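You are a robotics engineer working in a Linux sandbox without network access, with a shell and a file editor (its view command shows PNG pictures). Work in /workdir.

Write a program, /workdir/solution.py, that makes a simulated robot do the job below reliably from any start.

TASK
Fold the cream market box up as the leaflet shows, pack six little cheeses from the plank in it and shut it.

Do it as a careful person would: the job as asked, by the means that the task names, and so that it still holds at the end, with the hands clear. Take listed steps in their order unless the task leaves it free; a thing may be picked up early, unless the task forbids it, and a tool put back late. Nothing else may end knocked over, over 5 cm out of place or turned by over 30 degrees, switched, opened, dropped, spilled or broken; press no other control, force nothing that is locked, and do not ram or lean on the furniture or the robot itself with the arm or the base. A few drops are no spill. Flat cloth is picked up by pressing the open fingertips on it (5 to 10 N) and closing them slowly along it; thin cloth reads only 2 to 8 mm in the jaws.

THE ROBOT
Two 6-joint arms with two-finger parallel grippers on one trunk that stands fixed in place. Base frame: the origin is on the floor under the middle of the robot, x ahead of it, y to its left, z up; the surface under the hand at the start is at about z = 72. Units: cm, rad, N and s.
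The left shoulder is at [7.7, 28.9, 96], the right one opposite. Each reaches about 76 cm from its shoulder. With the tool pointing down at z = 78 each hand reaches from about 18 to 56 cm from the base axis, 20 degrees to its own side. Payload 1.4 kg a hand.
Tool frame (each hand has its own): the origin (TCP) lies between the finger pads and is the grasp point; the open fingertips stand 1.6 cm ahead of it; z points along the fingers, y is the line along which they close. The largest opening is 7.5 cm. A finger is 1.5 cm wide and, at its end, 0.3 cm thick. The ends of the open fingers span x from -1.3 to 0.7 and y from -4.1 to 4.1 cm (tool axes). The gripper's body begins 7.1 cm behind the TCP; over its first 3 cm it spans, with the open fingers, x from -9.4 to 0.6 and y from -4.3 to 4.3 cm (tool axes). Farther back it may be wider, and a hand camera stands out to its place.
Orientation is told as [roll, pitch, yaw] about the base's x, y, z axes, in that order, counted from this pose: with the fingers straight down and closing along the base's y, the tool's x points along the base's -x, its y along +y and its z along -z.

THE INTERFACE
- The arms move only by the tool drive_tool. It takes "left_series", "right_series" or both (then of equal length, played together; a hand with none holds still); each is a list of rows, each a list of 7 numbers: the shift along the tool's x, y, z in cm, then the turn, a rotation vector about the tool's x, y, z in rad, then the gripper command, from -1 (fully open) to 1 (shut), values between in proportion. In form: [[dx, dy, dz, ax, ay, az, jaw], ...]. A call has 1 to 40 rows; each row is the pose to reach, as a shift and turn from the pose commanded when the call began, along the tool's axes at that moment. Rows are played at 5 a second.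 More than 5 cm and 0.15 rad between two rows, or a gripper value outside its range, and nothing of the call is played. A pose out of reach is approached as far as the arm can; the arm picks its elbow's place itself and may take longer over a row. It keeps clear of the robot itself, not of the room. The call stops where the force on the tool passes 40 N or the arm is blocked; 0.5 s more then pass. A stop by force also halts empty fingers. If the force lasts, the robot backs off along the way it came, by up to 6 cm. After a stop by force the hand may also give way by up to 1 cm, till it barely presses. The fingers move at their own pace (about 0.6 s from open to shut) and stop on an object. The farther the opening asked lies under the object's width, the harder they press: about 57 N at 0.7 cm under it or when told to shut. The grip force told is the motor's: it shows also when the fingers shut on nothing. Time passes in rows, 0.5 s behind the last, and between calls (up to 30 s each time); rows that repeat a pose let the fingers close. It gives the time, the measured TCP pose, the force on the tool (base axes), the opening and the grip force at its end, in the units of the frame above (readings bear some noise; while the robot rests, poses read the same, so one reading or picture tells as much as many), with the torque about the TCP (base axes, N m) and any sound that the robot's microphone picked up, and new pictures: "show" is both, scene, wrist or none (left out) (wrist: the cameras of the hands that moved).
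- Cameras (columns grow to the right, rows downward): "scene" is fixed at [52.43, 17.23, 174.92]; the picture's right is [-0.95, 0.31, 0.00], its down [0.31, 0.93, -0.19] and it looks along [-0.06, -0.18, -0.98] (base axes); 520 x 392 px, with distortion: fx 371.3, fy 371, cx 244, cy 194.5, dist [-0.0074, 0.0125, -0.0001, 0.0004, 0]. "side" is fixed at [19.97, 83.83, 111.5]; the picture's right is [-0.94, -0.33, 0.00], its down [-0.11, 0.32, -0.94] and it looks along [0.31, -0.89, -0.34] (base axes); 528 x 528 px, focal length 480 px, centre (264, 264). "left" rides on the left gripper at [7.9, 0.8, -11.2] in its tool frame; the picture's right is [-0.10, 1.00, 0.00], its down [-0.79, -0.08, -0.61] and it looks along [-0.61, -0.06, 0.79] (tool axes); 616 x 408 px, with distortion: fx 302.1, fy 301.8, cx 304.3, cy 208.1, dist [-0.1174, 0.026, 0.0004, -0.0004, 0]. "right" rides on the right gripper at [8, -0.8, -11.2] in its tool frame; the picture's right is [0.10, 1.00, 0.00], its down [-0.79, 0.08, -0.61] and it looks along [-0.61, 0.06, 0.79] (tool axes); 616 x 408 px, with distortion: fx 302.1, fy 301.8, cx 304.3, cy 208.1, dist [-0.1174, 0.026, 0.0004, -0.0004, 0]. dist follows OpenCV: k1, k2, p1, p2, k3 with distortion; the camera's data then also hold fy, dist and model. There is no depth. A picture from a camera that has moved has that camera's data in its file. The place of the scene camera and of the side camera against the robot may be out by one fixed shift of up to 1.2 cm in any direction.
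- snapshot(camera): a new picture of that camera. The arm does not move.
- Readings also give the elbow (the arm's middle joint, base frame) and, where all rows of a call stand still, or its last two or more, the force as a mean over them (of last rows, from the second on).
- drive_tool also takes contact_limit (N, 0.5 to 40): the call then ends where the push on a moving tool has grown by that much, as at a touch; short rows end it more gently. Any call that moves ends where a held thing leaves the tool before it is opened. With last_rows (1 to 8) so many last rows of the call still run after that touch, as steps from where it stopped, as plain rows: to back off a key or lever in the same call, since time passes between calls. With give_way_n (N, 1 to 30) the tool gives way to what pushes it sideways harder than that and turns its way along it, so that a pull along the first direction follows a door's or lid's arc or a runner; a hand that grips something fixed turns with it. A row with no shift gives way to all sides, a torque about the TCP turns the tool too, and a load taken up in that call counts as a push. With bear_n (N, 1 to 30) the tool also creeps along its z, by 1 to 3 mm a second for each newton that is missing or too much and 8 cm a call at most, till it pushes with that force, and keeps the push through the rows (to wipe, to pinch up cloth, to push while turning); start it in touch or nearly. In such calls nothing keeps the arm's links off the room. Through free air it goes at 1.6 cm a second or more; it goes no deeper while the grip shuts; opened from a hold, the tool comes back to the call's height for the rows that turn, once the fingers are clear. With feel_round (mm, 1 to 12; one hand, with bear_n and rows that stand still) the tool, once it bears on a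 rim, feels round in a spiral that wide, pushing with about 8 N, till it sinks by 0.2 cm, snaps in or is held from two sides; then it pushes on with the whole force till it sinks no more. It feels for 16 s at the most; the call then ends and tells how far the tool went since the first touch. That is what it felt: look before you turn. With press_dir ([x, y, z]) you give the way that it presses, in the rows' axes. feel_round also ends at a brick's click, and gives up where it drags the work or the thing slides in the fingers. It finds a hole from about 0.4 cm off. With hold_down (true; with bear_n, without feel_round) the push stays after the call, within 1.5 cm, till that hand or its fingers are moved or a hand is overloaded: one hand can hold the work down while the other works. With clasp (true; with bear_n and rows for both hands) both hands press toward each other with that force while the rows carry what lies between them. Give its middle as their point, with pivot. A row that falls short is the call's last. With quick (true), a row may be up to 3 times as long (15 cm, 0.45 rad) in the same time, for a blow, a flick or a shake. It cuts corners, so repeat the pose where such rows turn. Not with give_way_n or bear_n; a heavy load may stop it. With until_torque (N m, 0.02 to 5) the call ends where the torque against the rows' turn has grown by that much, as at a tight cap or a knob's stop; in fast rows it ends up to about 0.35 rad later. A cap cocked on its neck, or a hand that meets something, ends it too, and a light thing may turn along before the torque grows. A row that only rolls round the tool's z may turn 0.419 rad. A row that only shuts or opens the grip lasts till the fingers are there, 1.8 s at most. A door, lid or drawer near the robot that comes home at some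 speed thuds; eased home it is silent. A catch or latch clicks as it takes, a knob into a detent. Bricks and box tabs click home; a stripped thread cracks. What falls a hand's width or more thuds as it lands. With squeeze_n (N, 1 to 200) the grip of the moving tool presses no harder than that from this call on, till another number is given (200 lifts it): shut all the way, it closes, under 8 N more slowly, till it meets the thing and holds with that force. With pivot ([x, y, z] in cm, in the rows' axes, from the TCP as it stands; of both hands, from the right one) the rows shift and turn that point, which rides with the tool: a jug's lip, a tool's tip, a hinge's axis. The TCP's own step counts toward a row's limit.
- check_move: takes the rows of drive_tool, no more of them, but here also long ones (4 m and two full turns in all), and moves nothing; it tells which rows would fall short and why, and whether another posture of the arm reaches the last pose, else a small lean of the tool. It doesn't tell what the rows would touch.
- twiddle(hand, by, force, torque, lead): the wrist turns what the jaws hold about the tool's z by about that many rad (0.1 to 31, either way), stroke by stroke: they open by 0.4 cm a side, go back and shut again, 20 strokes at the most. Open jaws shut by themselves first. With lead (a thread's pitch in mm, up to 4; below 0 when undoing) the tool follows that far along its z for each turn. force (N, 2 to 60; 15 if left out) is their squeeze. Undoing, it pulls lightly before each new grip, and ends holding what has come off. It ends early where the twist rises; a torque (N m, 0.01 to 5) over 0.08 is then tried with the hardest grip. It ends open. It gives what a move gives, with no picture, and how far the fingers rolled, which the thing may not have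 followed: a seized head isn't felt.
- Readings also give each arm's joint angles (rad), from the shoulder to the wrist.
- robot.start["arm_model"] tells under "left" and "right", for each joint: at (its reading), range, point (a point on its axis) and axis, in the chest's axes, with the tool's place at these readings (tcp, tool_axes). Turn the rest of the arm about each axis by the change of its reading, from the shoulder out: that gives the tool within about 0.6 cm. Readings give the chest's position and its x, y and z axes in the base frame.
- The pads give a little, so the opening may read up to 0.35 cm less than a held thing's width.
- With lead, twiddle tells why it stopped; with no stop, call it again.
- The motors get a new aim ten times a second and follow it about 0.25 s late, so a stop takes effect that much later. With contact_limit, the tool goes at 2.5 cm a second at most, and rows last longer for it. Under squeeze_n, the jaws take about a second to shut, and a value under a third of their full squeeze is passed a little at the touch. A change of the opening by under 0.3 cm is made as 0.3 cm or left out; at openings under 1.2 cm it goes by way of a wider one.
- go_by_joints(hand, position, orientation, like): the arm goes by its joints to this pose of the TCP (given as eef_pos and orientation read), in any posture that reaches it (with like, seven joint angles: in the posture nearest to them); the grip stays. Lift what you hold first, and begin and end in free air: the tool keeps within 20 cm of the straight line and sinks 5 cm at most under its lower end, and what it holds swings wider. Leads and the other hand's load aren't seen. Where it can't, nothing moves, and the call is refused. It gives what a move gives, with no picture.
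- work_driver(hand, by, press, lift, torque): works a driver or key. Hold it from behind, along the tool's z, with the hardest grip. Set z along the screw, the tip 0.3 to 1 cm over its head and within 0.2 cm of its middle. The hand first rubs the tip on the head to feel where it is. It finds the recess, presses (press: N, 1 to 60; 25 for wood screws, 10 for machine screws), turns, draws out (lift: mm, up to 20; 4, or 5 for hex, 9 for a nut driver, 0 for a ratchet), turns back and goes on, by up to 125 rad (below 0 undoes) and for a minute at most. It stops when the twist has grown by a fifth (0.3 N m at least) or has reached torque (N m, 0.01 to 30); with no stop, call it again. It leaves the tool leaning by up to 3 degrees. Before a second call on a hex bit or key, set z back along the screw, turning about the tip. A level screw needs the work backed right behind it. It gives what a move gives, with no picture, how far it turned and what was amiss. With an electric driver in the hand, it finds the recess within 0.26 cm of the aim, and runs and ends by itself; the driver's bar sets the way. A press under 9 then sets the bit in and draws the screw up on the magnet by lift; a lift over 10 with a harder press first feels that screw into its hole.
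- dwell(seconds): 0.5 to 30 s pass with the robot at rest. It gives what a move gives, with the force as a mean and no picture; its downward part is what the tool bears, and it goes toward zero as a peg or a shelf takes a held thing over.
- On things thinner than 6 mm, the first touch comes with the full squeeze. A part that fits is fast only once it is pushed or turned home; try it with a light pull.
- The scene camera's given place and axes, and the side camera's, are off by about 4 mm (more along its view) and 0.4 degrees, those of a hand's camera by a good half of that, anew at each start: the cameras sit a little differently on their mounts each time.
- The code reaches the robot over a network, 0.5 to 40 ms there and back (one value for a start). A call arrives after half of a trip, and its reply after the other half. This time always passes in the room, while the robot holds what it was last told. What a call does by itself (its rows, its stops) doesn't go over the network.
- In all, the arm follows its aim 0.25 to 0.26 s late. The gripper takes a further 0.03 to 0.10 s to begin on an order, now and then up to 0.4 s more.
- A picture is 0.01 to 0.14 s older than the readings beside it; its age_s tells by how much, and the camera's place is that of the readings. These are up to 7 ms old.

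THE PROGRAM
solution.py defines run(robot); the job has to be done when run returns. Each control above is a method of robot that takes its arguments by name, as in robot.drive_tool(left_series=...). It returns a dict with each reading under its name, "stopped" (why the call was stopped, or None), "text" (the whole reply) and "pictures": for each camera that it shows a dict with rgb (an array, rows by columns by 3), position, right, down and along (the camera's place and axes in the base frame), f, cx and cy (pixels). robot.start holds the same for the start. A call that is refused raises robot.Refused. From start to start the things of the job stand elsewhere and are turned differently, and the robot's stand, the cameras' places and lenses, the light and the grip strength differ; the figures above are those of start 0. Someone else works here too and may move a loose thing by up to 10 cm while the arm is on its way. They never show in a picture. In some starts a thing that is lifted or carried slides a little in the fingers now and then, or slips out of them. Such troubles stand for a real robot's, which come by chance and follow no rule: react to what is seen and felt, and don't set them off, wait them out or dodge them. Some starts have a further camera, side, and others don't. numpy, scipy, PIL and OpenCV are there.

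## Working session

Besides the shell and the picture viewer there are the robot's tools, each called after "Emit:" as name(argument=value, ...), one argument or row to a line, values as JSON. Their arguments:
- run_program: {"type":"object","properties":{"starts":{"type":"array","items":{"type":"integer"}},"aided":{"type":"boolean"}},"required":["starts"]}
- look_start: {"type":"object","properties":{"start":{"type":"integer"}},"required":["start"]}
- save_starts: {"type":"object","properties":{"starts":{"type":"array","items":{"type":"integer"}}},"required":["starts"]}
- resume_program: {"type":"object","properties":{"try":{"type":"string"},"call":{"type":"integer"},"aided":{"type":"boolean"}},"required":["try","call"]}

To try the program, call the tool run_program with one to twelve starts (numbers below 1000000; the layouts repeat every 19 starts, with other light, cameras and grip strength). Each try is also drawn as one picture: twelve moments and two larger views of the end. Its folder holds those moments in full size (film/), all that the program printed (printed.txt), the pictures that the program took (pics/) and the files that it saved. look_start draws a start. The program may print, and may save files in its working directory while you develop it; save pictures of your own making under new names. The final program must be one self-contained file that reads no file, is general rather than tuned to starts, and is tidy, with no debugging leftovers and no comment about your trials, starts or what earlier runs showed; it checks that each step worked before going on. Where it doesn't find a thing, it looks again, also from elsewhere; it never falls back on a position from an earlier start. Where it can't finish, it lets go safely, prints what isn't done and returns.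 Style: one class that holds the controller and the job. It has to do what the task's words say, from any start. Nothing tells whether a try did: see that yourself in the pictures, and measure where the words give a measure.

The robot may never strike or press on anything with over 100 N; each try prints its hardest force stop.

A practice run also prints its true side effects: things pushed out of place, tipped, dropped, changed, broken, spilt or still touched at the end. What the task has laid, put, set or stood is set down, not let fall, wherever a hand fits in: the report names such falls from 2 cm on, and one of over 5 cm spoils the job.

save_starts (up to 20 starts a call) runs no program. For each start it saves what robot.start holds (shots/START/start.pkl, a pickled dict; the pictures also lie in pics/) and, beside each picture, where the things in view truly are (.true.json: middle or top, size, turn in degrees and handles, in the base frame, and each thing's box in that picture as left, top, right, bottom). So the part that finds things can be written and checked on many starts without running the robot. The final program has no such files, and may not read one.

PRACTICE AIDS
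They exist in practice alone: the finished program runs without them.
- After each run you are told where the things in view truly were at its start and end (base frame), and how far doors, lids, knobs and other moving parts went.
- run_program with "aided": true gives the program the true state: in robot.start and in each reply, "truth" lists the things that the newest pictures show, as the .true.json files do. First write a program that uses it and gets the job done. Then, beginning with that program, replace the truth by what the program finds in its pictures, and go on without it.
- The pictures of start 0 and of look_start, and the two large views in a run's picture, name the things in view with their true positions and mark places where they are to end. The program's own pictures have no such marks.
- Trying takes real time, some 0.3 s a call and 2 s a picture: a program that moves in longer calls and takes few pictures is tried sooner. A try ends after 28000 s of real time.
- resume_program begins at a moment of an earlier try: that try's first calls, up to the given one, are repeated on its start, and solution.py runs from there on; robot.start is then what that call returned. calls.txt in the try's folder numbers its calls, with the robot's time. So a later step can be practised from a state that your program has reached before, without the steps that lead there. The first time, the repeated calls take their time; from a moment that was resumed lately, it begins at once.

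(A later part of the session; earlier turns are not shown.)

```bash
cd /workdir && cat p_head.py
```

```text
"""Folds the market box from its flat blank, packs six cheeses and shuts it.

Lengths are in cm and angles in degrees, joint angles in rad. The box frame has
its origin on the table under the middle of the floor, u toward the lid, v to
the left and z up. Panels are described where they lie in the flat blank.
"""
from collections import namedtuple
from itertools import product
from types import SimpleNamespace

import cv2
import numpy as np
from scipy.spatial.transform import Rotation

HANDS = ("left", "right")
SIGN = {"left": 1, "right": -1}
TABLE = 72.0
CARD = 0.3
OPEN = 7.5
TIP = (0.0, 0.0, 1.6)
DOWN = np.diag([-1.0, 1.0, -1.0])
JOINTS = [0, 1, 3, 4, 5, 6]
STIFFNESS = np.array([80.0, 80.0, 80.0, 12.0, 12.0, 10.0])
FLEX = np.radians([0.0, 0.0, 0.0, 1.1, 1.0, 1.0])

# A place for a hand: its point `tip` (tool axes) at `point`, pushing with `force`.
Way = namedtuple("Way", "point turn width tip force", defaults=(None, TIP, (0, 0, 0)))
Panel = namedtuple("Panel", "parent pivot axis outline")


def mirrored(outline):
    return [(u, -v) for u, v in outline]


def whole(half):
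    return half + mirrored(half)[::-1]


SIDE = [(-6.8, 9.65), (6.8, 9.65), (6.8, 14.52), (-6.8, 14.52)]
FRONT_EAR = [(-6.8, 9.95), (-12.75, 9.95), (-12.75, 13.25), (-10.8, 14.3), (-6.8, 14.3)]
BACK_EAR = [(6.8, 9.95), (12.6, 9.95), (12.6, 13.25), (10.7, 14.3), (6.8, 14.3)]
WING = [(12.7, 9.2), (24.65, 9.2), (23.25, 13.25), (17.2, 13.25), (14.9, 11.98), (13.37, 10.58)]
INNER = [(-17.45, 3.7), (-17.75, 3.8), (-17.75, 6.8), (-17.45, 6.9), (-17.45, 9.1), (-12.75, 9.35)]
PANELS = {
    "floor": Panel(None, None, None, whole([(-7.15, 9.65), (7.15, 9.65)])),
    "left side": Panel("floor", (0, 9.65), (1, 0, 0), SIDE),
    "right side": Panel("floor", (0, -9.65), (-1, 0, 0), mirrored(SIDE)),
    "left front ear": Panel("left side", (-6.8, 0), (0, 1, 0), FRONT_EAR),
    "right front ear": Panel("right side", (-6.8, 0), (0, 1, 0), mirrored(FRONT_EAR)),
    "left back ear": Panel("left side", (6.8, 0), (0, -1, 0), BACK_EAR),
    "right back ear": Panel("right side", (6.8, 0), (0, -1, 0), mirrored(BACK_EAR)),
    "front wall": Panel("floor", (-7.15, 0), (0, 1, 0), whole([(-12.05, 9.65), (-7.15, 9.65)])),
    "wall top": Panel("front wall", (-12.05, 0), (0, 1, 0), whole([(-12.75, 9.35), (-12.05, 9.35)])),
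    "inner wall": Panel("wall top", (-12.75, 0), (0, 1, 0), whole(INNER)),
    "back wall": Panel("floor", (7.15, 0), (0, -1, 0), whole([(7.15, 9.65), (12.1, 9.65)])),
    "lid": Panel("back wall", (12.1, 0), (0, -1, 0), whole([(12.1, 9.2), (25.35, 9.2)])),
    "left lid wing": Panel("lid", (0, 9.2), (1, 0, 0), WING),
    "right lid wing": Panel("lid", (0, -9.2), (-1, 0, 0), mirrored(WING)),
    "lid flap": Panel("lid", (25.35, 0), (0, -1, 0), whole([(25.35, 8.65), (29.5, 7.45)])),
}

FOLDS = list(PANELS)[1:]

# The unknowns: the box's place and turn, its folds, the arms' joint offsets and the cameras' mounts.
CAMERAS = (*HANDS, "scene")
OFFSETS = {"left": slice(17, 23), "right": slice(23, 29)}
MOUNTS = {"left": slice(29, 35), "right": slice(35, 41), "scene": slice(41, 47)}
FIRST_DOUBT = np.r_[20, 20, 1, [0.01] * 14, [0.008, 0.02, 0.03, 0.04, 0.04, 0.04] * 2,
                    [0.18, 0.18, 0.25, 0.005, 0.005, 0.005] * 2, 0.7, 0.7, 0.9, 0.007, 0.007, 0.007]
UNKNOWNS = len(FIRST_DOUBT)
SAMPLE_WORTH = 0.25
JITTER = {True: np.repeat([0.08, 0.003], 3), False: np.repeat([0.03, 0.0003], 3)}

# Rough shapes of the hand in tool axes, to tell what it hides.
CUBE = np.array(list(product((-1.0, 1.0), repeat=3)))
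BALL = np.array([point / np.linalg.norm(point) for point in np.array(list(product((-1, 0, 1), repeat=3))) if point.any()])
FINGER = [(x, y, z) for z, low, thick in ((1.7, -1.3, 0.4), (-5.0, -6.8, 2.9), (-7.0, -8.0, 2.9))
          for x in (low, 0.8) for y in (-0.1, thick)]
PALM = ((-4.3, 0, -8.4), (5.2, 5.0, 1.6))
STALK = (((8.5, 0, -11.7), (1.6, 2.0, 1.6)), ((0, 0, -14), (1, 1, 1)))

# Where the left hand pinches the parts of the lid: spot, heading, camera side, fold at the pinch.
LID_GRIPS = {"right lid wing": ((19.5, -11.6), 65, 1, 25), "left lid wing": ((19.5, 11.6), -62, -1, 25),
             "lid flap": ((27.7, -5.0), -142, -1, 12)}
# Poses from which the hands' cameras see the flat blank: fingertips, then azimuth, tilt and roll.
VIEWS = {"left": [((32, 18, 95), 0, 0, 0), ((32, 0, 90), -20, 25, 50), ((54, 10, 91), -90, 35, 70),
                  ((52, 15, 85), 60, 25, -100), ((37, 29, 92), 0, 40, -100)],
         "right": [((36, -5, 93), 0, 3, 55), ((33, -5, 88), 10, 25, 90), ((46, 7, 85), -10, 30, 80),
                   ((44, 21, 86), 70, 35, -40), ((32, 5, 91), 90, 42, -20)]}


def spin(vector):
    """Matrix of a rotation vector in rad."""
    angle = np.sqrt(np.dot(vector, vector))
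    if angle < 1e-12:
        return np.eye(3)
    x, y, z = np.asarray(vector) / angle
    cross = np.array([[0, -z, y], [z, 0, -x], [-y, x, 0]])
    return np.eye(3) + np.sin(angle) * cross + (1 - np.cos(angle)) * cross @ cross


def unspin(matrix):
    return Rotation.from_matrix(matrix).as_rotvec()


def rx(angle):
    return spin([np.radians(angle), 0, 0])


def ry(angle):
    return spin([0, np.radians(angle), 0])


def rz(angle):
    return spin([0, 0, np.radians(angle)])


def lean(azimuth, tilt, roll=0.0):
    """Tool turn: rolled about the vertical, then tilted to point toward the azimuth."""
    return rz(azimuth) @ ry(-tilt) @ rz(roll - azimuth) @ DOWN


def sweep(start, end, step=10.0):
    """Values after start up to end, at most a step apart."""
    count = max(1, int(np.ceil(abs(end - start) / step)))
    return np.linspace(start, end, count + 1)[1:]


def shifted(way, shift):
    return way._replace(point=np.add(way.point, shift))


def raised(way, height, width=None):
    return shifted(way, (0, 0, height))._replace(width=way.width if width is None else width)


def tipped(way, pivot, turn):
    """A way that rides with the box as this is turned about a point."""
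    return way._replace(point=pivot + turn @ np.subtract(way.point, pivot), turn=turn @ way.turn)


def panel_frames(angles):
    """Turn and shift that take each panel from the flat blank to the box frame."""
    frames = {}
    for name, panel in PANELS.items():
        if panel.parent is None:
            frames[name] = (np.eye(3), np.array([0, 0, CARD / 2]))
            continue
        turn, shift = frames[panel.parent]
        fold = spin(np.radians(angles[name]) * np.array(panel.axis, float))
        pivot = np.array([*panel.pivot, 0.0])
        frames[name] = (turn @ fold, shift + turn @ (pivot - fold @ pivot))
    return frames


def panel_map():
    """The flat blank as a picture of panel numbers, 20 cells to the cm."""
    cells = np.full((640, 1000), -1, np.int16)
    for index, panel in reversed(list(enumerate(PANELS.values()))):
        cv2.fillPoly(cells, [np.round((np.array(panel.outline) + (19, 16)) * 20).astype(np.int32)], index)
    return cells


def at_pixels(image, pixels):
    cells = np.clip(np.round(pixels), 0, np.array(image.shape[1::-1]) - 1).astype(int)
    return image[cells[..., 1], cells[..., 0]]


def panel_at(spots, cells=panel_map()):
    return at_pixels(cells, (spots + (19, 16)) * 20)


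def rim_points():
    """Points along the panels' rims: place, outward direction, whether the rim is cut, and the panel."""
    rows = []
    for index, panel in enumerate(PANELS.values()):
        corners = np.array(panel.outline, float)
        for start, end in zip(corners, np.roll(corners, -1, 0)):
            length = np.linalg.norm(end - start)
            outward = (end - start)[::-1] * (1, -1) / length
            outward *= -1 if panel_at((start + end) / 2 + 0.15 * outward) == index else 1
            count = int(length / 0.5) if length > 0.65 else 0
            for spot in start + np.outer((np.arange(count) + 0.5) / max(count, 1), end - start):
                if panel_at(spot + 0.12 * outward) >= 0 or panel_at(spot + 0.45 * outward) < 0:
                    rows.append((*spot, 0, *outward, 0, panel_at(spot + 0.12 * outward) < 0, index))
    rows = np.array(rows)
    return SimpleNamespace(point=rows[:, :3], outward=rows[:, 3:6], free=rows[:, 6] > 0, panel=rows[:, 7].astype(int))


def carries(name, other):
    """Whether a panel's fold moves the other panel."""
    return other is not None and (name == other or carries(name, PANELS[other].parent))


RIMS = rim_points()
CARRIES = np.array([[carries(name, other) for other in PANELS] for name in PANELS])


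def project(view, points):
    """Pixels of points, and whether they lie before the camera."""
    local = (points - view.place) @ view.turn
    flat = local[..., :2] / np.maximum(local[..., 2:], 0.5)
    square = np.minimum((flat ** 2).sum(-1, keepdims=True), 2.5)
    first, second, *skew = view.bend[:4]
    skew = np.array(skew[::-1])
    bent = flat * (1 + first * square + second * square ** 2 + 2 * (flat @ skew)[..., None]) + skew * square
    return bent * view.focal + view.centre, local[..., 2] > 1.0


def find_edges(view, pixels, normals, bright, reach, count=5):
    """The sharpest steps in the picture along lines through pixels: their distances and strengths."""
    steps = np.arange(-np.ceil(reach.max(initial=0)) - 4, np.ceil(reach.max(initial=0)) + 4.1, 0.5)
    if not len(pixels):
        return {"places": np.zeros((0, count)), "strengths": np.zeros((0, count))}
    lines = (pixels[:, None] + normals[:, None] * steps[:, None]).astype(np.float32)
    sideways = (normals[:, None, ::-1] * (1, -1)).astype(np.float32)
    colours = sum(cv2.remap(view.image, lines + shift * sideways, None, cv2.INTER_LINEAR, borderMode=cv2.BORDER_REPLICATE)
                  for shift in (-1.5, 0, 1.5)) / 3
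    fall = (colours[:, :-4] - colours[:, 4:]) / (cv2.blur(colours, (17, 1))[:, 2:-2] + 20)
    paler = fall[..., 2] - fall[..., 0]
    sharp = np.where(bright[:, None], np.maximum(fall[..., 2], 0), np.hypot(fall[..., 1], 1.5 * paler))
    before, peak, after = sharp[:, :-2], sharp[:, 1:-1], sharp[:, 2:]
    places = steps[3:-3] + 0.25 * (before - after) / np.minimum(before + after - 2 * peak, -1e-6)
    valid = (peak > before) & (peak >= after) & (np.abs(steps[3:-3]) <= reach[:, None])
    strengths = np.where(valid & (at_pixels(view.hidden, lines[:, 3:-3]) == 0), np.tanh(np.maximum(peak - 0.04, 0) / 0.12), 0)
    best = np.argsort(-strengths * (1 - 0.5 * np.abs(steps[3:-3]) / reach[:, None]), axis=1)[:, :count]
    return {"places": np.take_along_axis(places, best, 1), "strengths": np.take_along_axis(strengths, best, 1)}


def settle(marks, firmness, moved, change, blur):
    """Draws the model onto the edges found, ever more narrowly.

    Gives the score, the change of the unknowns, their spread and which points lie on an edge.
    """
    for share in blur * np.array([1, 0.7, 0.5, 0.35, 0.25, 0.17, 0.1, 0.06, 0.03, 0, 0, 0]):
        width = 0.9 ** 2 + (share * marks.doubt) ** 2
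        gaps = marks.places - (marks.motion @ change)[:, None]
        belief = marks.strengths * np.exp(-0.5 * gaps ** 2 / width[:, None])
        weights = SAMPLE_WORTH * belief / ((belief.sum(1) + 0.25) * width)[:, None]
        stiffness = firmness + marks.motion.T * weights.sum(1) @ marks.motion
        change = np.linalg.solve(stiffness, marks.motion.T @ (weights * marks.places).sum(1) - firmness @ moved)
    score = SAMPLE_WORTH * np.log1p(belief.sum(1) / 0.25).sum() - 0.5 * (moved + change) @ firmness @ (moved + change)
    return score, change, np.linalg.inv(stiffness), belief.max(1, initial=0) > 0.12


def slope_field(view, blur):
    """Toward where the picture gets paler, at most of length 1, and nothing behind the arms."""
    pale = cv2.GaussianBlur(np.log(view.image[..., 2] + 20) - 0.5 * np.log(view.image[..., 0] + 20), (0, 0), blur)
    field = np.stack(np.gradient(pale)[::-1], -1) * blur
    return field / (np.linalg.norm(field, axis=2, keepdims=True) + 0.06) * (view.hidden == 0)[..., None]


def match(view, field, points, outward, shifts):
    """How well a pale thing with this outline fits the picture at each shift."""
    inward = project(view, points - 0.05 * outward)[0] - project(view, points)[0]
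    inward /= np.linalg.norm(inward, axis=1)[:, None]
    return (at_pixels(field, project(view, points + shifts[:, None])[0]) * inward).sum(2).mean(1)


def dark_apex(image, pixel):
    """The top of the dark wedge that a finger makes near a pixel."""
    left, top = np.round(pixel).astype(int) - 25
    patch = cv2.resize(image[top:top + 56, left:left + 51, 0], None, fx=4, fy=4, interpolation=cv2.INTER_CUBIC)
    limit = np.percentile(patch[-40:], 15) + 30
    for _ in range(2):
        labels = cv2.connectedComponents((patch < limit).astype(np.uint8))[1]
        rows, columns = np.nonzero(labels == 1 + np.bincount(labels[-30:].ravel(), minlength=2)[1:].argmax())
        if len(rows) < 500 or not 20 <= rows.min() < 170:
            return np.array([1e3, 1e3])
        row, column = rows.min(), columns[rows < rows.min() + 8].mean()
        strip = patch[:, max(int(column) - 3, 0):int(column) + 4]
        limit = (np.median(strip[row + 16:row + 28]) + np.median(strip[row - 20:row - 10])) / 2
    return np.array([left + (column + 0.5) / 4 - 0.5, top + row / 4 - 0.5])


class Failed(Exception):
    """A step could not be done."""
```

```bash
cd /workdir && cat p_motion.py
```

```text
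class BoxPacker:
    def __init__(self, robot):
        self.robot = robot
        self.reply = robot.start
        self.arms = {hand: self.arm_model(robot.start, hand) for hand in HANDS}
        self.offsets = {hand: np.zeros(6) for hand in HANDS}
        self.mounts = {camera: np.zeros(6) for camera in CAMERAS}
        self.spread = np.diag(FIRST_DOUBT ** 2)
        self.random = np.random.default_rng(0)
        self.debug_tips = []
        self.origin = np.array([43.0, 15.0, TABLE])
        self.yaw = 0.0
        self.angles = dict.fromkeys(FOLDS, 0.0)
        self.widths = {hand: OPEN for hand in HANDS}
        self.commands, self.goals = {}, {}
        for hand in HANDS:
            self.resync(hand)

    # ------------------------------------------------------------ kinematics

    @staticmethod
    def arm_model(start, hand):
        model = start["arm_model"][hand]
        chest = np.array(start["chest position"], float)
        axes = np.array(model["axis"], float)[JOINTS]
        left, _, right = np.linalg.svd(np.array(model["tool_axes"]).T)
        return {"at": np.array(model["at"])[JOINTS], "range": np.array(model["range"])[JOINTS],
                "points": np.array(model["point"])[JOINTS] + chest,
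                "axes": axes / np.linalg.norm(axes, axis=1)[:, None],
                "tcp": np.array(model["tcp"]) + chest, "turn": left @ right}

    def forward(self, hand, joints):
        """Place and turn of the TCP, and a point and the axis of each joint."""
        arm = self.arms[hand]
        turn, shift, points, axes = np.eye(3), np.zeros(3), [], []
        for point, axis, angle in zip(arm["points"], arm["axes"], joints - arm["at"]):
            points.append(turn @ point + shift)
            axes.append(turn @ axis)
            step = spin(axis * angle)
            shift = shift + turn @ (point - step @ point)
            turn = turn @ step
        return turn @ arm["tcp"] + shift, turn @ arm["turn"], np.array(points), np.array(axes)

    def inverse(self, hand, place, turn, joints):
        """Joint angles for a pose, near the given ones, and how far they fall short."""
        limits = self.arms[hand]["range"] + self.offsets[hand][:, None]
        for _ in range(40):
            at, now, points, axes = self.forward(hand, joints)
            error = np.r_[place - at, 20 * unspin(turn @ now.T)]
            if np.linalg.norm(error) < 0.05:
                break
            jacobian = np.vstack([np.cross(axes, at - points).T, 20 * axes.T])
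            step = np.linalg.solve(jacobian.T @ jacobian + np.eye(6), jacobian.T @ error)
            step *= min(1.0, 0.4 / np.abs(step).max())
            joints = np.clip(joints + step, limits[:, 0], limits[:, 1])
        return joints, np.linalg.norm(error)

    def joint_errors(self, hand, joints):
        """True joint angles less those read: fixed offsets and the sag of the wrist."""
        place, turn, points, axes = self.forward(hand, joints)
        torque = np.cross(place - 12 * turn[:, 2] - points, [0, 0, -0.0785])
        torque[3] += np.cross(points[4] - points[3], [0, 0, -0.039])
        return self.offsets[hand] + FLEX * (torque * axes).sum(1)

    def displaced(self, hand, place, turn, joints, change):
        """A pose as it is after the joints have moved by a small change."""
        before, after = self.forward(hand, joints), self.forward(hand, joints + change)
        return place + after[0] - before[0], after[1] @ before[1].T @ turn

    def joints(self, hand):
        return np.array(self.reply[hand + "_joint angles"])[JOINTS]

    def reading(self, hand):
        turn = Rotation.from_euler("xyz", self.reply[hand + "_orientation"]).as_matrix() @ DOWN
        return np.array(self.reply[hand + "_eef_pos"], float), turn

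    def pose(self, hand):
        """Where the TCP truly is, as far as known."""
        joints = self.joints(hand)
        return self.displaced(hand, *self.reading(hand), joints, self.joint_errors(hand, joints))

    def to_world(self, point):
        return self.origin + rz(self.yaw) @ np.asarray(point, float)

    def to_box(self, point):
        return rz(self.yaw).T @ (np.asarray(point, float) - self.origin)

    def where(self, hand, tip=TIP):
        """A point of the tool in the box frame."""
        place, turn = self.pose(hand)
        return self.to_box(place + turn @ np.array(tip, float))

    # ---------------------------------------------------------------- motion

    def resync(self, hand):
        self.commands[hand] = self.reading(hand)
        self.goals[hand] = (*self.pose(hand), np.zeros(3), np.zeros(3))

    def fixed(self, point, turn, width=None):
        """A way given in the base frame."""
        return Way(self.to_box(point), rz(self.yaw).T @ turn, width)

    def plan(self, hand, ways, step, swing, trim):
        """Rows through the ways: the true pose meant, its command and the opening."""
        place, turn, force, lead = self.goals[hand]
        width, joints, rows = self.widths[hand], self.joints(hand), []
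        for way in ways:
            tip = np.array(way.tip, float)
            first, last = place + turn @ tip, self.to_world(way.point)
            twist = unspin(turn.T @ rz(self.yaw) @ way.turn)
            push = rz(self.yaw) @ np.array(way.force, float)
            width = width if way.width is None else way.width
            count = int(np.ceil(max(1, np.linalg.norm(last - first) / step, np.linalg.norm(twist) / swing,
                                    np.linalg.norm(push - force) / 2.5, np.linalg.norm(trim - lead) / 0.6)))
            for part in np.arange(1, count + 1) / count:
                now, point = turn @ spin(twist * part), first + (last - first) * part
                goal = (point - now @ tip, now, force + (push - force) * part, lead + (trim - lead) * part)
                joints, _ = self.inverse(hand, goal[0], now, joints)
                _, _, points, axes = self.forward(hand, joints)
                change = np.cross(axes, point - points) @ goal[2] / 100 * (1 / STIFFNESS + FLEX)
                change -= self.joint_errors(hand, joints)
                rows.append((goal, self.displaced(hand, goal[0] + goal[3], now, joints, change), width))
            place, turn, force, lead = goal
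        return rows

    def series(self, hand, rows):
        place, turn = self.commands[hand]
        return [[*map(float, turn.T @ (p - place)), *map(float, unspin(turn.T @ t)),
                 float(np.clip(1 - 2 * width / OPEN, -1, 1))] for _, (p, t), width in rows]

    def move(self, left=None, right=None, step=3.0, swing=0.11, trims=None, **options):
        """Takes the hands through their ways together. Tells whether they went all the way."""
        plans = {hand: self.plan(hand, ways, step, swing, (trims or {}).get(hand, np.zeros(3)))
                 for hand, ways in zip(HANDS, (left, right)) if ways}
        length = max(map(len, plans.values()))
        for first in range(0, length, 40):
            parts = {hand: (rows + rows[-1:] * (length - len(rows)))[first:first + 40]
                     for hand, rows in plans.items()}
            self.call("drive_tool", **{hand + "_series": self.series(hand, rows)
                                       for hand, rows in parts.items()}, **options)
            for hand, rows in parts.items():
                self.goals[hand], self.commands[hand], self.widths[hand] = rows[-1]
            if self.reply["stopped"] or "out of reach" in self.reply["text"]:
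                for hand in parts:
                    self.resync(hand)
                return False
        return True

    def posture(self, hand, way):
        """Joint angles for a way, and how far they fall short of it."""
        turn = rz(self.yaw) @ way.turn
        place = self.to_world(way.point) - turn @ np.array(way.tip, float)
        return self.inverse(hand, place, turn, np.array([0.5, 0.7, 1.3, 1.1, 1.57, 0.0]))

    def swing_to(self, hand, way):
        """Ways that lead to a far one by even joint motion."""
        start, end = self.joints(hand) + self.offsets[hand], self.posture(hand, way)[0]
        poses = [self.forward(hand, start + part * (end - start))
                 for part in sweep(0, 1, 0.08 / max(0.08, np.abs(end - start).max()))[:-1]]
        return [self.fixed(place + turn @ np.array(TIP), turn, way.width) for place, turn, _, _ in poses] + [way]

    def travel(self, **ways):
        self.move(**{hand: self.swing_to(hand, way) for hand, way in ways.items()}, step=4.5, swing=0.14)

    def here(self, hand):
        """The way at which a hand is now."""
        return Way(self.where(hand), rz(-self.yaw) @ self.pose(hand)[1])

    def call(self, control, **arguments):
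        self.reply = getattr(self.robot, control)(**arguments)

    def wait(self, seconds):
        self.call("dwell", seconds=seconds)

    def on_panel(self, name, spot, heading, side, angles=None, width=None, back=0.0):
        """The way that has the fingers flat on both faces of a panel.

        The fingertips are at the spot, or so far back from it, and point toward the heading, both
        as in the flat blank. The camera is to the left (side 1) or right (-1) of the heading.
        """
        turn, shift = panel_frames({**self.angles, **(angles or {})})[name]
        along, camera = rz(heading)[:, 0], side * rz(heading)[:, 1]
        point = turn @ (np.array([*spot, 0.0]) - back * along) + shift
        return Way(point, turn @ np.column_stack([camera, np.cross(along, camera), along]), width)
```

```bash
cd /workdir && cat p_vision.py
```

```text
    # ---------------------------------------------------------------- seeing

    def doubt(self, shift, turn):
        """Allows for the box having moved by about so much."""
        self.spread[:3, :3] += np.diag([shift, shift, np.radians(turn)]) ** 2

    def expect(self, angles, doubt):
        """Sets folds to what they should be now, give or take."""
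        for name, angle in angles.items():
            index = 3 + FOLDS.index(name)
            self.angles[name] = angle
            self.spread[index], self.spread[:, index] = 0, 0
            self.spread[index, index] = np.radians(doubt) ** 2

    def correct(self, change):
        self.origin[:2] += change[:2]
        self.yaw += np.degrees(change[2])
        for name, angle in zip(FOLDS, change[3:]):
            self.angles[name] += np.degrees(angle)
        for hand in HANDS:
            self.offsets[hand] += change[OFFSETS[hand]]
        for camera in CAMERAS:
            self.mounts[camera] += change[MOUNTS[camera]]

    def view(self, name):
        picture = self.robot.snapshot(camera=name)["pictures"][name]
        return self.prepare(name, picture)

    def prepare(self, name, picture):
        """A picture with its camera's data and with a mask of where the arms are in it."""
        left, _, right = np.linalg.svd(np.array([picture["right"], picture["down"], picture["along"]]).T)
        view = SimpleNamespace(
            name=name, given=(np.array(picture["position"], float), left @ right), jitter=np.zeros(6),
            image=cv2.GaussianBlur(np.asarray(picture["rgb"], np.float32), (0, 0), 0.6),
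            focal=np.array([picture["f"], picture.get("fy", picture["f"])]),
            centre=np.array([picture["cx"], picture["cy"]]), bend=picture.get("dist", (0, 0, 0, 0, 0)))
        self.aim(view)
        view.hidden = np.zeros(view.image.shape[:2], np.uint8)
        for hand in HANDS:
            for points in self.solids(hand, hand == name):
                pixels, seen = project(view, points)
                if seen.sum() > 2:
                    cv2.fillConvexPoly(view.hidden, cv2.convexHull(pixels[seen].astype(np.int32)), 1)
        view.hidden = cv2.dilate(view.hidden, np.ones((7, 7)))
        view.hidden[:3], view.hidden[-3:], view.hidden[:, :3], view.hidden[:, -3:] = 1, 1, 1, 1
        return view

    def aim(self, view):
        """Sets the true place of a view's camera, and how its shift and turn depend on the unknowns."""
        place, turn = view.given
        view.leverage = np.zeros((6, UNKNOWNS))
        if view.name in HANDS:
            joints, (read, facing), (tcp, tool) = self.joints(view.name), self.reading(view.name), self.pose(view.name)
            place, turn = tcp + tool @ facing.T @ (place - read), tool @ facing.T @ turn
            _, _, points, axes = self.forward(view.name, joints + self.offsets[view.name])
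            view.leverage[:, OFFSETS[view.name]] = np.vstack([np.cross(axes, place - points).T, axes.T])
        mount = self.mounts[view.name]
        view.leverage[:, MOUNTS[view.name]] = np.kron(np.eye(2), turn)
        view.place = place + turn @ mount[:3] + view.jitter[:3]
        view.turn = spin(view.jitter[3:]) @ turn @ spin(mount[3:])

    def solids(self, hand, fingers_only):
        """Sets of points whose hulls cover an arm."""
        place, turn = self.pose(hand)
        half = self.reply[hand + "_grip_width"] / 2
        parts = [np.array(FINGER) * (1, side, 1) + (0, side * half, 0) for side in (1, -1)] + [CUBE * PALM[1] + PALM[0]]
        if fingers_only:
            return [place + part @ turn.T for part in parts]
        parts += [np.vstack([CUBE * size + centre for centre, size in STALK])]
        points = self.forward(hand, self.joints(hand) + self.offsets[hand])[2]
        chain = [place + turn @ (-4.5, 0, -12), *points[[4, 3, 2, 1]]]
        return ([place + part @ turn.T for part in parts]
                + [np.vstack([a + BALL * radius, b + BALL * radius])
                   for a, b, radius in zip(chain, chain[1:], (5.0, 5.5, 5.0, 5.5))])

    def world_frames(self):
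        return [(rz(self.yaw) @ turn, self.to_world(shift)) for turn, shift in panel_frames(self.angles).values()]

    def box_depth(self, eye, points):
        """How far along the rays from an eye to points the box is first met, as a share of the way."""
        depth = np.full(len(points), np.inf)
        for index, (turn, shift) in enumerate(self.world_frames()):
            start, rays = (eye - shift) @ turn, (points - eye) @ turn
            for face in (-0.45 * CARD, 0.0, 0.45 * CARD):
                share = (face - start[2]) / np.where(np.abs(rays[:, 2]) < 1e-9, 1e-9, rays[:, 2])
                hit = (panel_at(start[:2] + share[:, None] * rays[:, :2]) == index) & (share > 0)
                depth[hit] = np.minimum(depth[hit], share[hit])
        return depth

    def edges(self, view):
        """Points on the box's edges that a view should show, their directions, kinds and panels."""
        turns, shifts = (np.array(part)[RIMS.panel] for part in zip(*self.world_frames()))
        middle, outward = np.einsum("nij,nj->ni", turns, RIMS.point) + shifts, np.einsum("nij,nj->ni", turns, RIMS.outward)
        sight = middle - view.place
        reach = np.linalg.norm(sight, axis=1)
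        normal = turns[:, :, 2] * -np.sign((turns[:, :, 2] * sight).sum(1))[:, None]
        facing, band = -(normal * sight).sum(1) / reach, -(outward * sight).sum(1) / reach
        wide = RIMS.free & (CARD * np.abs(band) * view.focal[0] / reach > 3) & (band > 0)
        near, far = middle + normal * CARD / 2, middle - normal * CARD / 2
        pick = np.r_[np.arange(len(middle)), np.flatnonzero(wide)]
        points = np.vstack([np.where(band[:, None] > 0, far, near), near[wide]])
        inner = np.arange(len(pick)) >= len(middle)
        across = np.cross(np.cross(outward, normal), sight)
        across *= np.sign((across * (outward - normal * np.sign(band)[:, None] * 0.2)).sum(1))[:, None]
        across = (across / np.linalg.norm(across, axis=1)[:, None])[pick]
        pixels, seen = project(view, points)
        seen &= ~at_pixels(view.hidden, pixels).astype(bool) & (np.abs(facing) + np.abs(band) > 0.35)[pick]
        pick, points, across, inner = pick[seen], points[seen], across[seen], inner[seen]
        own, beyond = (self.box_depth(view.place, points + gap * across) for gap in (-0.08, 0.1))
        clear = (own > 1 - 0.6 / reach[pick]) & (inner | (beyond > 1 + 0.7 / reach[pick]))
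        bright = np.isinf(beyond) & (normal[pick, 2] > 0.6) | inner & (normal[pick, 2] > 0.8)
        return points[clear], across[clear], bright[clear], RIMS.panel[pick][clear]

    def measure(self, view, spread, column):
        """For each edge point: how it moves in the picture with the unknowns, and sharp edges near it."""
        points, across, bright, panels = self.edges(view)
        pixels = project(view, points)[0]
        slopes = np.stack([project(view, points + step)[0] - pixels for step in np.eye(3) * 0.01], 2) / 0.01
        along = np.einsum("nij,nj->ni", slopes, np.cross(across, points - view.place))
        normals = along[:, ::-1] * (1, -1) / np.linalg.norm(along, axis=1)[:, None]
        pull = np.einsum("ni,nij->nj", normals, slopes)
        sign = np.sign((pull * across).sum(1))[:, None]
        normals, pull = normals * sign, pull * sign
        motion = np.zeros((len(points), len(spread)))
        motion[:, column:column + 6] = -np.hstack([pull, np.cross(points - view.place, pull)])
        motion[:, :UNKNOWNS] = motion[:, column:column + 6] @ view.leverage
        motion[:, :2], motion[:, 2] = pull[:, :2], np.cross(points - self.origin, pull)[:, 2]
        for index, (turn, shift) in enumerate(self.world_frames()[1:]):
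            panel = PANELS[FOLDS[index]]
            arms = points - shift - turn @ (*panel.pivot, 0)
            motion[:, 3 + index] = np.cross(arms, pull) @ turn @ panel.axis * CARRIES[index + 1, panels]
        doubt = np.sqrt((motion @ spread * motion).sum(1))
        return SimpleNamespace(motion=motion, doubt=doubt, panels=panels, pixels=pixels, normals=normals,
                               **find_edges(view, pixels, normals, bright, np.clip(3 * doubt + 3, 4, 60)))

    def fit(self, views, tries=12):
        """Fits the box, the arms' errors and the cameras to the views. Gives the share of edges found."""
        size = UNKNOWNS + 6 * len(views)
        prior = np.zeros((size, size))
        prior[:UNKNOWNS, :UNKNOWNS] = self.spread
        prior[UNKNOWNS:, UNKNOWNS:] = np.diag(np.concatenate([JITTER[view.name in HANDS] for view in views]) ** 2)
        firmness, total, spread = np.linalg.inv(prior), np.zeros(size), prior
        for stage in range(3):
            found = [self.measure(view, spread, UNKNOWNS + 6 * index) for index, view in enumerate(views)]
            marks = SimpleNamespace(**{key: np.concatenate([getattr(part, key) for part in found]) for key in vars(found[0])})
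            starts = self.random.multivariate_normal(np.zeros(size), spread, 1 + tries // 4 ** stage)
            starts[0] = 0
            _, change, tight, hits = max((settle(marks, firmness, total, start, 0.6 if index else 1.0)
                                          for index, start in enumerate(starts)), key=lambda result: result[0])
            total, spread = total + change, tight + (0.15, 0.0, 0.0)[stage] * prior
            self.correct(change)
            for index, view in enumerate(views):
                view.jitter = total[UNKNOWNS + 6 * index:][:6]
                self.aim(view)
        self.spread = tight[:UNKNOWNS, :UNKNOWNS]
        self.support = {name: (hits[marks.panels == index].sum(), (marks.panels == index).sum())
                        for index, name in enumerate(PANELS)}
        self.debug = (found, change, hits)
        return hits.sum() / max(len(hits), 30)

    def search(self, view, reach, turns):
        """Finds the box in the overhead view, wherever it lies within reach."""
        origin, yaw, steps = self.origin, self.yaw, np.arange(-reach, reach, 0.7)
        shifts = np.stack(np.meshgrid(steps, steps, [0.0]), -1).reshape(-1, 3)
        hidden, view.hidden, best = view.hidden, np.zeros_like(view.hidden), []
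        points, across, bright, _ = self.edges(view)
        view.hidden, field = hidden, slope_field(view, 1.8)
        keep = np.flatnonzero(bright)[::max(1, bright.sum() // 130)]
        for turn in turns:
            scores = match(view, field, origin + (points[keep] - origin) @ rz(turn).T, across[keep] @ rz(turn).T, shifts)
            best.append((scores.max(), turn, *shifts[scores.argmax()]))
        score, turn, *shift = max(best)
        self.origin, self.yaw = origin + shift, yaw + turn
        self.spread[:3], self.spread[:, :3] = 0, 0
        self.doubt(0.9, 2.5)
        return score

    def sight_fingertips(self, view):
        """Corrects a hand camera's mount by where it shows the open fingertips."""
        place, turn = self.pose(view.name)
        half = self.reply[view.name + "_grip_width"] / 2 + 0.17
        view.jitter = np.zeros(6)
        for side in (1, -1):
            self.aim(view)
            point = place + turn @ (0.6, side * half, 1.68)
            pixel = project(view, point[None])[0][0]
            slopes = (project(view, point + np.eye(3) * 0.01)[0] - pixel) / 0.01
            motion = np.zeros((2, UNKNOWNS))
            motion[:, MOUNTS[view.name]] = -np.hstack([slopes.T @ view.turn, np.cross(point - view.place, slopes.T) @ view.turn])
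            miss = dark_apex(view.image, pixel) - pixel
            weight = np.linalg.inv(motion @ self.spread @ motion.T + np.eye(2) * 1.3 ** 2)
            self.debug_tips.append((view.name, miss, miss @ weight @ miss))
            if miss @ weight @ miss < 11:
                gain = self.spread @ motion.T @ weight
                self.correct(gain @ miss)
                self.spread -= gain @ motion @ self.spread
```

```bash
cd /workdir && cat p_job.py
```

```text
    # ----------------------------------------------------------------- grips

    def act(self, hand, ways, **options):
        return self.move(**{hand: ways}, **options)

    def park(self, *hands):
        self.travel(**{hand: self.fixed((36, SIGN[hand] * 42, 94), DOWN, OPEN) for hand in hands})

    def pinch(self, hand, way, squeeze=50, widths=(0.1, 1.3)):
        """Shuts the fingers and makes sure that card is between them."""
        self.act(hand, [way._replace(width=0)] * 6, squeeze_n=squeeze, tag='pinch')
        self.check_grip(hand, widths)

    def check_grip(self, hand, widths=(0.1, 1.3)):
        if not widths[0] < self.reply[hand + "_grip_width"] < widths[1]:
            raise Failed(f"the {hand} hand has no hold")

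    def side_grip(self, hand, angle=88, tilt=24, u=0.0):
        sign, name = SIGN[hand], hand + " side"
        return self.on_panel(name, (u, sign * 11.05), sign * (tilt - 90), -sign, {name: angle})

    def front_grip(self, height=2.2):
        return Way((-6.8, -5.0, height), rx(32) @ rz(90) @ DOWN)

    def take(self, hand, grip, width=3.5, squeeze=50):
        """Pinches an upright wall from above. The grip is asked for anew after a look."""
        self.act(hand, [raised(grip(), 7, width)])
        self.look()
        self.act(hand, [raised(grip(), 4), grip()], step=1.5, tag='at')
        self.pinch(hand, grip(), squeeze)

    def take_side(self, hand, tilt, u=0.0, lift=0.0, squeeze=50):
        name = hand + " side"
        self.take(hand, lambda: raised(self.side_grip(hand, self.angles[name], tilt, u), lift), squeeze=squeeze)
        way = raised(self.side_grip(hand, 89, tilt, u), lift)
        self.act(hand, [way])
        self.expect({name: 88}, 2)
        return way

    def leave(self, hand, width=3.2, rise=7.0):
        way = self.here(hand)._replace(width=width)
        self.act(hand, [way] * 3 + [raised(way, rise)], step=1.5, tag='leave')

    def carry(self, hand, way, x, y, yaw):
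        """Slides the box over the table by a grip."""
        held = self.here(hand)
        self.origin, self.yaw = np.array([x, y, TABLE]), yaw
        self.act(hand, [way], step=1, tag='carry')
        self.follow(hand, held)
        self.check_grip(hand)

    def follow(self, hand, held):
        """Moves the box's place along with a hand that held it by this way."""
        place, turn = self.pose(hand)
        self.yaw += np.degrees(unspin(turn @ (rz(self.yaw) @ held.turn).T)[2])
        self.origin[:2] += (place + turn @ np.array(TIP) - self.to_world(held.point))[:2]
        self.doubt(0.4, 1.5)

    # ----------------------------------------------------------------- sides

    def lift_blank(self):
        """The right hand pins the blank, a left fingertip prises its edge up and the fingers take it."""
        hinge, thumb = np.array([0, -9.65, 0]), (-0.6, 3.75, 1.6)
        away = self.to_world(hinge)[:2] - (6, -30)
        bearing = np.degrees(np.arctan2(away[1], away[0])) - self.yaw
        pin = lean((bearing + 90) / 2, np.interp(np.hypot(*away), (45, 62), (15, 40)), 90)
        start = rz(-12) @ rx(-15) @ DOWN

        def pinning(z, force=(0, 0, 0)):
            return Way((0, -10.6, z), pin, 0, force=force)

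        def edge(v, z, force=(0, 0, 0)):
            return Way((0, v, z), start, OPEN, thumb, force)

        def arc(angle, turn, push, radius=24.2):
            along = rx(angle)[:, 1]
            return Way(hinge + radius * along, turn @ DOWN, tip=thumb, force=-push * along)

        def lifted(angle, fold=27):
            return tipped(self.side_grip("left", fold, 30), hinge, rx(angle))

        self.move([edge(15.8, 8)], [pinning(8)])
        self.look()
        self.move([edge(15.5, 1.5)], [pinning(1.2), pinning(0.5, (0, 0, -3)), pinning(0.5, (0, 3, -13))], step=1.5, tag='pin')
        self.move([edge(15.5, -0.9), edge(13.2, -0.7), edge(14.5, 0, (0, -7.5, -3))], step=0.7, tag='edge')
        self.move([arc(7, rz(-12) @ rx(-15), 7.5), arc(11, rz(-12) @ rx(-15) @ ry(-30), 6.5),
                   arc(13, rz(10) @ rx(-35) @ ry(-30), 5.5), arc(13, rx(-55) @ ry(-25), 3),
                   arc(10, rx(-55) @ ry(-25), 0, 21.0)], step=1.2, tag='prise')
        self.move([lifted(9, 26)._replace(width=width) for width in (6, 4.5, 3, 1.5)], squeeze_n=40)
        self.pinch("left", lifted(9, 26), 40)
        self.move([lifted(angle) for angle in sweep(9, 50, 7)], step=1.5, tag='tip')
        self.wait(6)
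        self.move([lifted(angle) for angle in sweep(50, 25, 8)], step=1.5)
        self.move(right=[pinning(0.5, (0, 0, -3)), Way((0, -9, 8), pin), Way((-2, -20, 13), pin)], step=1.5)
        self.move([lifted(15, 30), lifted(5, 35)] + [raised(self.side_grip("left", a, 30), -0.6) for a in sweep(40, 70)],
                  step=1.5, tag='lay')
        self.check_grip("left")
        self.expect({"left side": 68, "right side": 25}, 5)
        self.doubt(0.7, 2)

    def crease_side(self, hand, start):
        held = self.here(hand)
        self.act(hand, [raised(self.side_grip(hand, a, 30), -0.7) for a in sweep(start, 142)], step=1, tag='over')
        self.wait(12)
        self.act(hand, [raised(self.side_grip(hand, a, 30), -0.3) for a in sweep(142, 88)], step=1, tag='back')
        self.follow(hand, self.side_grip(hand, 88, 30))
        self.expect({hand + " side": 88}, 3)
        self.check_grip(hand)

    def scoop_side(self):
        """Slips a right finger under the side that stands off the table and pinches it."""
        turn, low = self.side_grip("right", 38, 30).turn, (0, -2.25, 1.6)
        self.move(right=[Way((-1, -17.5, 7), turn, 4.5, low)])
        self.look()
        self.move(right=[Way((-1, -17.5, 3), turn, 4.5, low), Way((-0.5, -16.5, 0.6), turn, 4.5, low),
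                         Way((0, -11.8, 0.4), turn, 4.5, low), self.side_grip("right", 60, 30)._replace(width=3)],
                  step=1.2, tag='scoop')
        self.pinch("right", self.side_grip("right", 60, 30), 40)
        self.expect({"right side": 59}, 3)

    def fold_ear(self, hand, end, first):
        sign = SIGN[hand]
        name, side = hand + (" back ear" if end > 0 else " front ear"), hand + " side"

        def grip(angle, wall=72, width=None, back=0.0):
            return self.on_panel(name, (end * 10.0, sign * 12.0), -sign * 90, -sign * end,
                                 {name: angle, side: wall}, width, back)

        def start():
            return grip(first, 72, 4.5)._replace(point=grip(self.angles[name], self.angles[side]).point)

        self.act(hand, [raised(start(), 6)])
        self.look()
        self.act(hand, [raised(start(), 3), start()], step=1.5, tag='at')
        self.pinch(hand, grip(first, 68), 30)
        self.act(hand, [grip(a) for a in sweep(first, 140, 6)], step=1, tag='over')
        self.check_grip(hand)
        self.wait(10)
        self.act(hand, [grip(a) for a in sweep(140, 95, 6)], step=1, tag='back')
        self.act(hand, [grip(95, 74, 3.0)] * 3 + [grip(95, 74, 3.0, 6)], step=1.5, tag='off')
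        self.expect({name: 82, side: 75}, 5)

    # ----------------------------------------------------------------- walls

    def pitch(self, grips, pivot, top, drift):
        """Stands the box up on a hinge line, so that the table folds what lies beyond it."""
        def ways(grip, angles):
            return [shifted(tipped(grip, (pivot, 0, 0), ry(a)), (-a * drift, 0, 0)) for a in angles]

        self.move(**{hand: ways(grip, sweep(0, top, 4)) for hand, grip in grips.items()}, step=2, tag='pitch')
        self.wait(10)
        self.move(**{hand: ways(grip, sweep(top, 0, 4)) for hand, grip in grips.items()}, step=2, tag='unpitch')
        self.doubt(0.5, 2)

    def roll_front(self, v=-3.0):
        def way(u, z, width, tilt=0.0, outer=0.3, force=(0, 0, 0)):
            return Way((u, v, z), rx(18) @ ry(-tilt) @ rz(90) @ DOWN, width, (0, -width / 2 - outer, 1.6), force)

        def edge(angle, gap=0.0, lift=0.0):
            sin, cos = np.sin(np.radians(angle)), np.cos(np.radians(angle))
            return way(-7.3 - 10.9 * cos - gap, 10.4 * sin - 1.9 + lift, 0, np.interp(angle, (30, 70), (10, 20)),
                       force=(np.interp(angle, (30, 90), (0, 2.5)), 0, 0))

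        def over(angle, reach=4.2):
            sin, cos = np.sin(np.radians(angle)), np.cos(np.radians(angle))
            u = -7.15 + 0.5 * sin + reach * sin - 0.2 * cos + np.interp(angle, (0, 20), (0, 0.5))
            push = np.interp(angle, (0, 20), (2.5, 4.5))
            return way(u, 5.05 + reach * cos + 0.2 * sin, np.interp(angle, (0, 60), (0, 6.0)),
                       np.interp(angle, (0, 70), (20, 0)), 0.3, (push * cos, 0, -push * sin))

        def inward(angle, reach=3.6):
            sin, cos = np.sin(np.radians(angle)), np.cos(np.radians(angle))
            u = -6.45 + reach * sin - 0.15 * cos
            width = u + 7.4 + np.interp(angle, (100, 130), (1.4, 0))
            return way(u, 5.0 + reach * cos + 0.15 * sin, width, 0, 0,
                       (0, 0, -np.interp(angle, (100, 125, 150), (6, 8, 4))))

        def grip(z, width, down=0.0, u=-6.8):
            return Way((u, v, z), rx(18) @ rz(90) @ DOWN, width, TIP, (0, 0, -down))

        self.move(right=[edge(30, 1.2, 9)])
        self.look()
        start, held = self.angles["front wall"], self.here("left")
        self.move(right=[edge(start, 1.2, 4), edge(start, 1.2, -0.5)], step=1.5)
        self.move(right=[edge(a) for a in sweep(start, 90, 5)], step=1.2, tag='90')
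        self.move(right=[over(a) for a in sweep(0, 70, 8)], step=0.8, tag='t70')
        self.follow("left", held)
        self.move(right=[inward(100)], step=0.8, tag='t100')
        self.follow("left", held)
        self.move(right=[inward(a) for a in sweep(100, 145, 6)], step=0.8, tag='t145')
        self.move(right=[grip(0.7, 3.8, 2.5, -5.4)] * 3, step=0.8, tag='low')
        self.move(right=[grip(0.7, 0, 1)] * 8, squeeze_n=200, tag='shut')
        self.move(right=[grip(0.7, 1.6)] * 3 + [grip(3.5, 1.6)], step=1)
        self.move(right=[grip(3.5, 0)] * 7, squeeze_n=20)
        self.move(right=[grip(2.5, 0, 30), grip(2.5, 0)], tag='drag')
        self.move(right=[grip(2.5, 2.5)] * 3 + [grip(7, 2.5)], step=1.5)
        self.move(right=[Way((-6.8, v, z), rx(18) @ rz(45) @ DOWN, 0, TIP, (0, 0, -force))
                         for z, force in ((7, 0), (5.3, 0), (5.3, 25), (5.3, 0), (8, 0))], step=1, tag='press')
        self.expect({"front wall": 89.5, "wall top": 80, "inner wall": 99, "left front ear": 90,
                     "right front ear": 90, "left side": 89, "right side": 89}, 1)

    # ------------------------------------------------------------------- lid

    def fold_lid_part(self, name, final, poses):
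        spot, heading, side, first = LID_GRIPS[name]

        def grip(angle, wall, width=None, back=0.0):
            return self.on_panel(name, spot, heading, side, {name: angle, "back wall": wall, "lid": 0}, width, back)

        def start(back):
            point = self.on_panel(name, spot, heading, side, back=back).point
            return grip(first, self.angles["back wall"] + self.angles["lid"], 5.5)._replace(point=point)

        self.move([raised(start(4.5), 6)])
        self.look()
        self.move([start(4.5), start(0)], step=1.5, tag='at')
        self.pinch("left", start(0))
        self.move([grip(a, w) for a, w in np.linspace((first, self.angles["back wall"]), (50, 0), 5)], step=1, tag='down')
        self.move([raised(grip(a, 0), -0.5) for a in sweep(50, final)], step=1, tag='over')
        self.check_grip("left")
        self.wait(12)
        self.move([raised(grip(a, 0), -0.2) for a in sweep(final, 92)], step=1, tag='back')
        for pose in poses:
            self.carry("left", grip(92, 0), *pose)
        self.move([grip(92, wall) for wall in sweep(0, 24, 6)], step=1, tag='up')
        self.move([grip(92, 24, 5.5)] * 3 + [grip(92, 24, 5.5, 5)], step=1.5, tag='off')
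        self.expect({name: 0.58 * final, "back wall": 26, "lid": 2}, 5)
        self.doubt(0.8, 3)

    def take_cheese(self, centre, pitch=26):
        azimuth = np.degrees(np.arctan2(centre[1] + 30, centre[0] - 6)) + 35
        turn = lean(azimuth, pitch, azimuth)

        def way(height, width=None):
            return self.fixed((*centre[:2], 73.0 + height), turn, width)._replace(tip=(-0.3, 0, 1.6))

        self.move(right=[way(8, OPEN)])
        self.look("right")
        self.move(right=[way(4), way(0.3)], step=1.5, tag='down')
        self.move(right=[way(0.3, 0)], squeeze_n=5, tag='grip')
        self.move(right=[way(3), way(5.5)], step=1.5, tag='lift')
        self.look("right")
        return self.reply["right_grip_width"] > 4

    def put_cheese(self, row, column, pitch=26):
        turn = ry(10 if row < 0 else 0) @ lean(90, pitch, 90)

        def way(u, v, z, width=None):
            return Way((u, v, z), turn, width, (-0.3, 0, 1.6))

        wall, final, low = (-3.0, -2.5, 1.3) if row < 0 else (3.7, 3.3, 0.9)
        self.move(right=[way(wall, 6.2 * column, 7.5)])
        self.look("right")
        self.move(right=[way(wall, 6.2 * column, 6), way(wall, 6.2 * column, low + 1.6)], step=1.2, tag='above')
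        self.move(right=[way(final, 5.7 * column, low)], step=0.6, tag='set')
        self.move(right=[way(final, 5.7 * column, low, 5.7)] * 3 + [way(wall, 5.7 * column, 4.5), way(wall, 5.7 * column, 9)],
                  step=1, tag='off')

    @staticmethod
    def on_lid(slope, wall, reach, v):
        """A point on the outside of the lid, so far from its hinge."""
        hinge = np.array([7.15, v, CARD / 2]) + ry(-wall) @ (4.95, 0, 0)
        return hinge + ry(-slope) @ (reach, 0, -CARD / 2)

    def shut(self):
        def under(slope, wall, v=9.2, tilt=68, drop=0.0):
            return Way(self.on_lid(slope, wall, 11, v) - (0, 0, drop), rx(-tilt) @ DOWN, 0, (0.7, -1.5, -1.8))

        def push(slope, wall, reach, v=0.0, tilt=45, down=0.0, drag=0.0):
            return Way(self.on_lid(slope, wall, reach, v), rx(-tilt) @ DOWN, 0, (0.4, 0, 1.6), (-drag, 0, -down))

        def stop(u, z, pitch=30, v=0.0, force=0.0):
            return Way((u, v, z), rx(35) @ ry(-pitch) @ rz(90) @ DOWN, 0, (0, -0.3, 1.6), (force, 0, 0))

        def tuck(fold, force, gap=0.0):
            u, _, z = self.on_lid(154, 90, 13.25, 0) + ry(-154 - fold) @ (4.15, 0, 0)
            return stop(u - gap, z - 1.0, 22, force=force)

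        self.take("right", lambda: self.front_grip(3.2), 3.0)
        self.carry("right", self.front_grip(3.2), 40, 10, 30)
        self.move([under(27, 26, 16, drop=-4)])
        self.look()
        self.move([under(27, 26, 15, drop=1.2), under(27, 26, drop=1.2)], step=1.5, tag='under')
        self.move([under(40, 38), under(55, 50), under(72, 64, 8.5, 75)], step=1.2, tag='up')
        self.expect({"back wall": 64, "lid": 8}, 5)
        self.leave("right", 3, 4)
        self.look()
        self.move(right=[stop(-9, 8), stop(-9, 3), stop(-7.3, 3)], step=1.5, tag='stop')
        self.move([push(85, 72, 10.5, 2, 72), push(100, 82, 10, 0, 65, 0, 1.5), push(115, 88, 9, 0, 55, 0.5, 2)], step=1, tag='115')
        self.expect({"back wall": 85, "lid": 30}, 6)
        self.doubt(1, 4)
        self.look()
        self.move([push(130, 90, 8, 0, 50, 1.5, 2), push(148, 90, 7, 0, 45, 1.5, 1)], step=1, tag='150')
        self.move(right=[stop(-8.3, 3.5), stop(-8.8, 7)], step=1, tag='b1')
        self.expect({"back wall": 89, "lid": 58}, 4)
        self.doubt(0.7, 3)
        self.look()
        self.move([push(155, 90, 7.5, 0, 48, 1.5, 1)], step=0.6, tag='155')
        self.move(right=[tuck(75, 0, 0.7), tuck(75, 0.3), tuck(88, 1), tuck(100, 1.5), tuck(107, 1.8)], step=0.6, tag='tuck')
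        self.move([push(163, 90, 7.5, 0, 48, 5, 1)], step=0.6, tag='d1')
        self.move([push(170, 90, 7.5, 0, 48, 8, 1)], step=0.6, tag='d2')
        self.move(right=[stop(-8.5, 6.3), stop(-9, 9, v=-12)], step=1, tag='away')
        self.move([push(180, 90, 8, 0, 45, 7, 1)], step=0.6, tag='d3')
        self.wait(12)
        self.move([push(180, 90, 8), push(165, 90, 8), push(140, 90, 10)], step=0.6, tag='up')
        self.expect({"back wall": 88, "lid": 92, "lid flap": 88}, 4)
        self.doubt(0.5, 2)
        self.look()

    # ------------------------------------------------------------------- job

    def calibrate(self):
        self.park(*HANDS)
        self.look("scene")
        for hand in HANDS:
            for point, *turn in VIEWS[hand]:
                self.travel(**{hand: self.fixed(point, lean(*turn))})
                self.look(hand)
            self.park(hand)

    def sides(self):
        self.lift_blank()
        self.carry("left", raised(self.side_grip("left", 70, 30), 0.2), 42, 19, 3)
        self.crease_side("left", 70)
        self.scoop_side()
        self.leave("left")
        self.park("left")
        self.expect({"left side": 84}, 3)
        self.carry("right", raised(self.side_grip("right", 60, 30), 0.2), 38, 12, 23)
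        self.crease_side("right", 60)

    def ears(self):
        grip = self.side_grip("right", 88, 30)
        self.carry("right", grip, 41, 14, 18)
        self.fold_ear("left", 1, 0)
        self.carry("right", grip, 46, 14, 22)
        self.fold_ear("left", -1, 25)
        self.carry("right", grip, 39, 12, 4)
        grip = self.take_side("left", -10)
        self.leave("right")
        self.expect({"right side": 83}, 3)
        self.carry("left", grip, 44, 14, -8)
        self.fold_ear("right", -1, 15)
        self.carry("left", grip, 39, 13, -8)
        self.fold_ear("right", 1, 0)

    def front(self):
        grip = self.side_grip("left", 90, -10)
        self.carry("left", grip, 37, 12, 0)
        self.pitch({"left": grip, "right": self.take_side("right", -10)}, -7.15, -63, 0.19)
        self.expect({"front wall": 30}, 4)
        self.leave("right")
        self.expect({"right side": 83}, 3)
        self.move(right=[Way((-2, -20, 14), rx(18) @ rz(45) @ DOWN)])
        self.carry("left", grip, 47.5, 12, 0)
        self.roll_front()
        self.move(right=[Way((-8, -25, 16), rz(20) @ DOWN)])

    def back(self):
        self.leave("left")
        self.pitch({"left": self.take_side("left", 48, 2.0, 0.4, 200)}, 7.15, 76, 0.25)
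        self.expect({"back wall": 27, "lid": 2}, 4)

    def lid_parts(self):
        self.take("right", self.front_grip, 3.8)
        self.leave("left")
        self.park("left")
        self.carry("right", self.front_grip(1.8), 37, 24.5, -20)
        self.leave("right")
        self.park("right")
        self.fold_lid_part("right lid wing", 154, [(37, 17, 0)])
        self.fold_lid_part("left lid wing", 154, [(42, 11, 73)])
        self.fold_lid_part("lid flap", 125, [(37, 11, 40), (34.5, 9, 5)])
        self.park("left")

    def pack(self):
        self.look()
        for row, column in ((1, 0), (1, 1), (1, -1), (-1, 0), (-1, 1), (-1, -1)):
            for _ in range(3):
                if self.take_cheese(self.next_cheese()):
                    self.put_cheese(row, column)
                    break

    def job(self):
        for step in (self.calibrate, self.sides, self.ears, self.front, self.back, self.lid_parts, self.pack, self.shut):
            step()
        self.park(*HANDS)
        self.look("scene")
```

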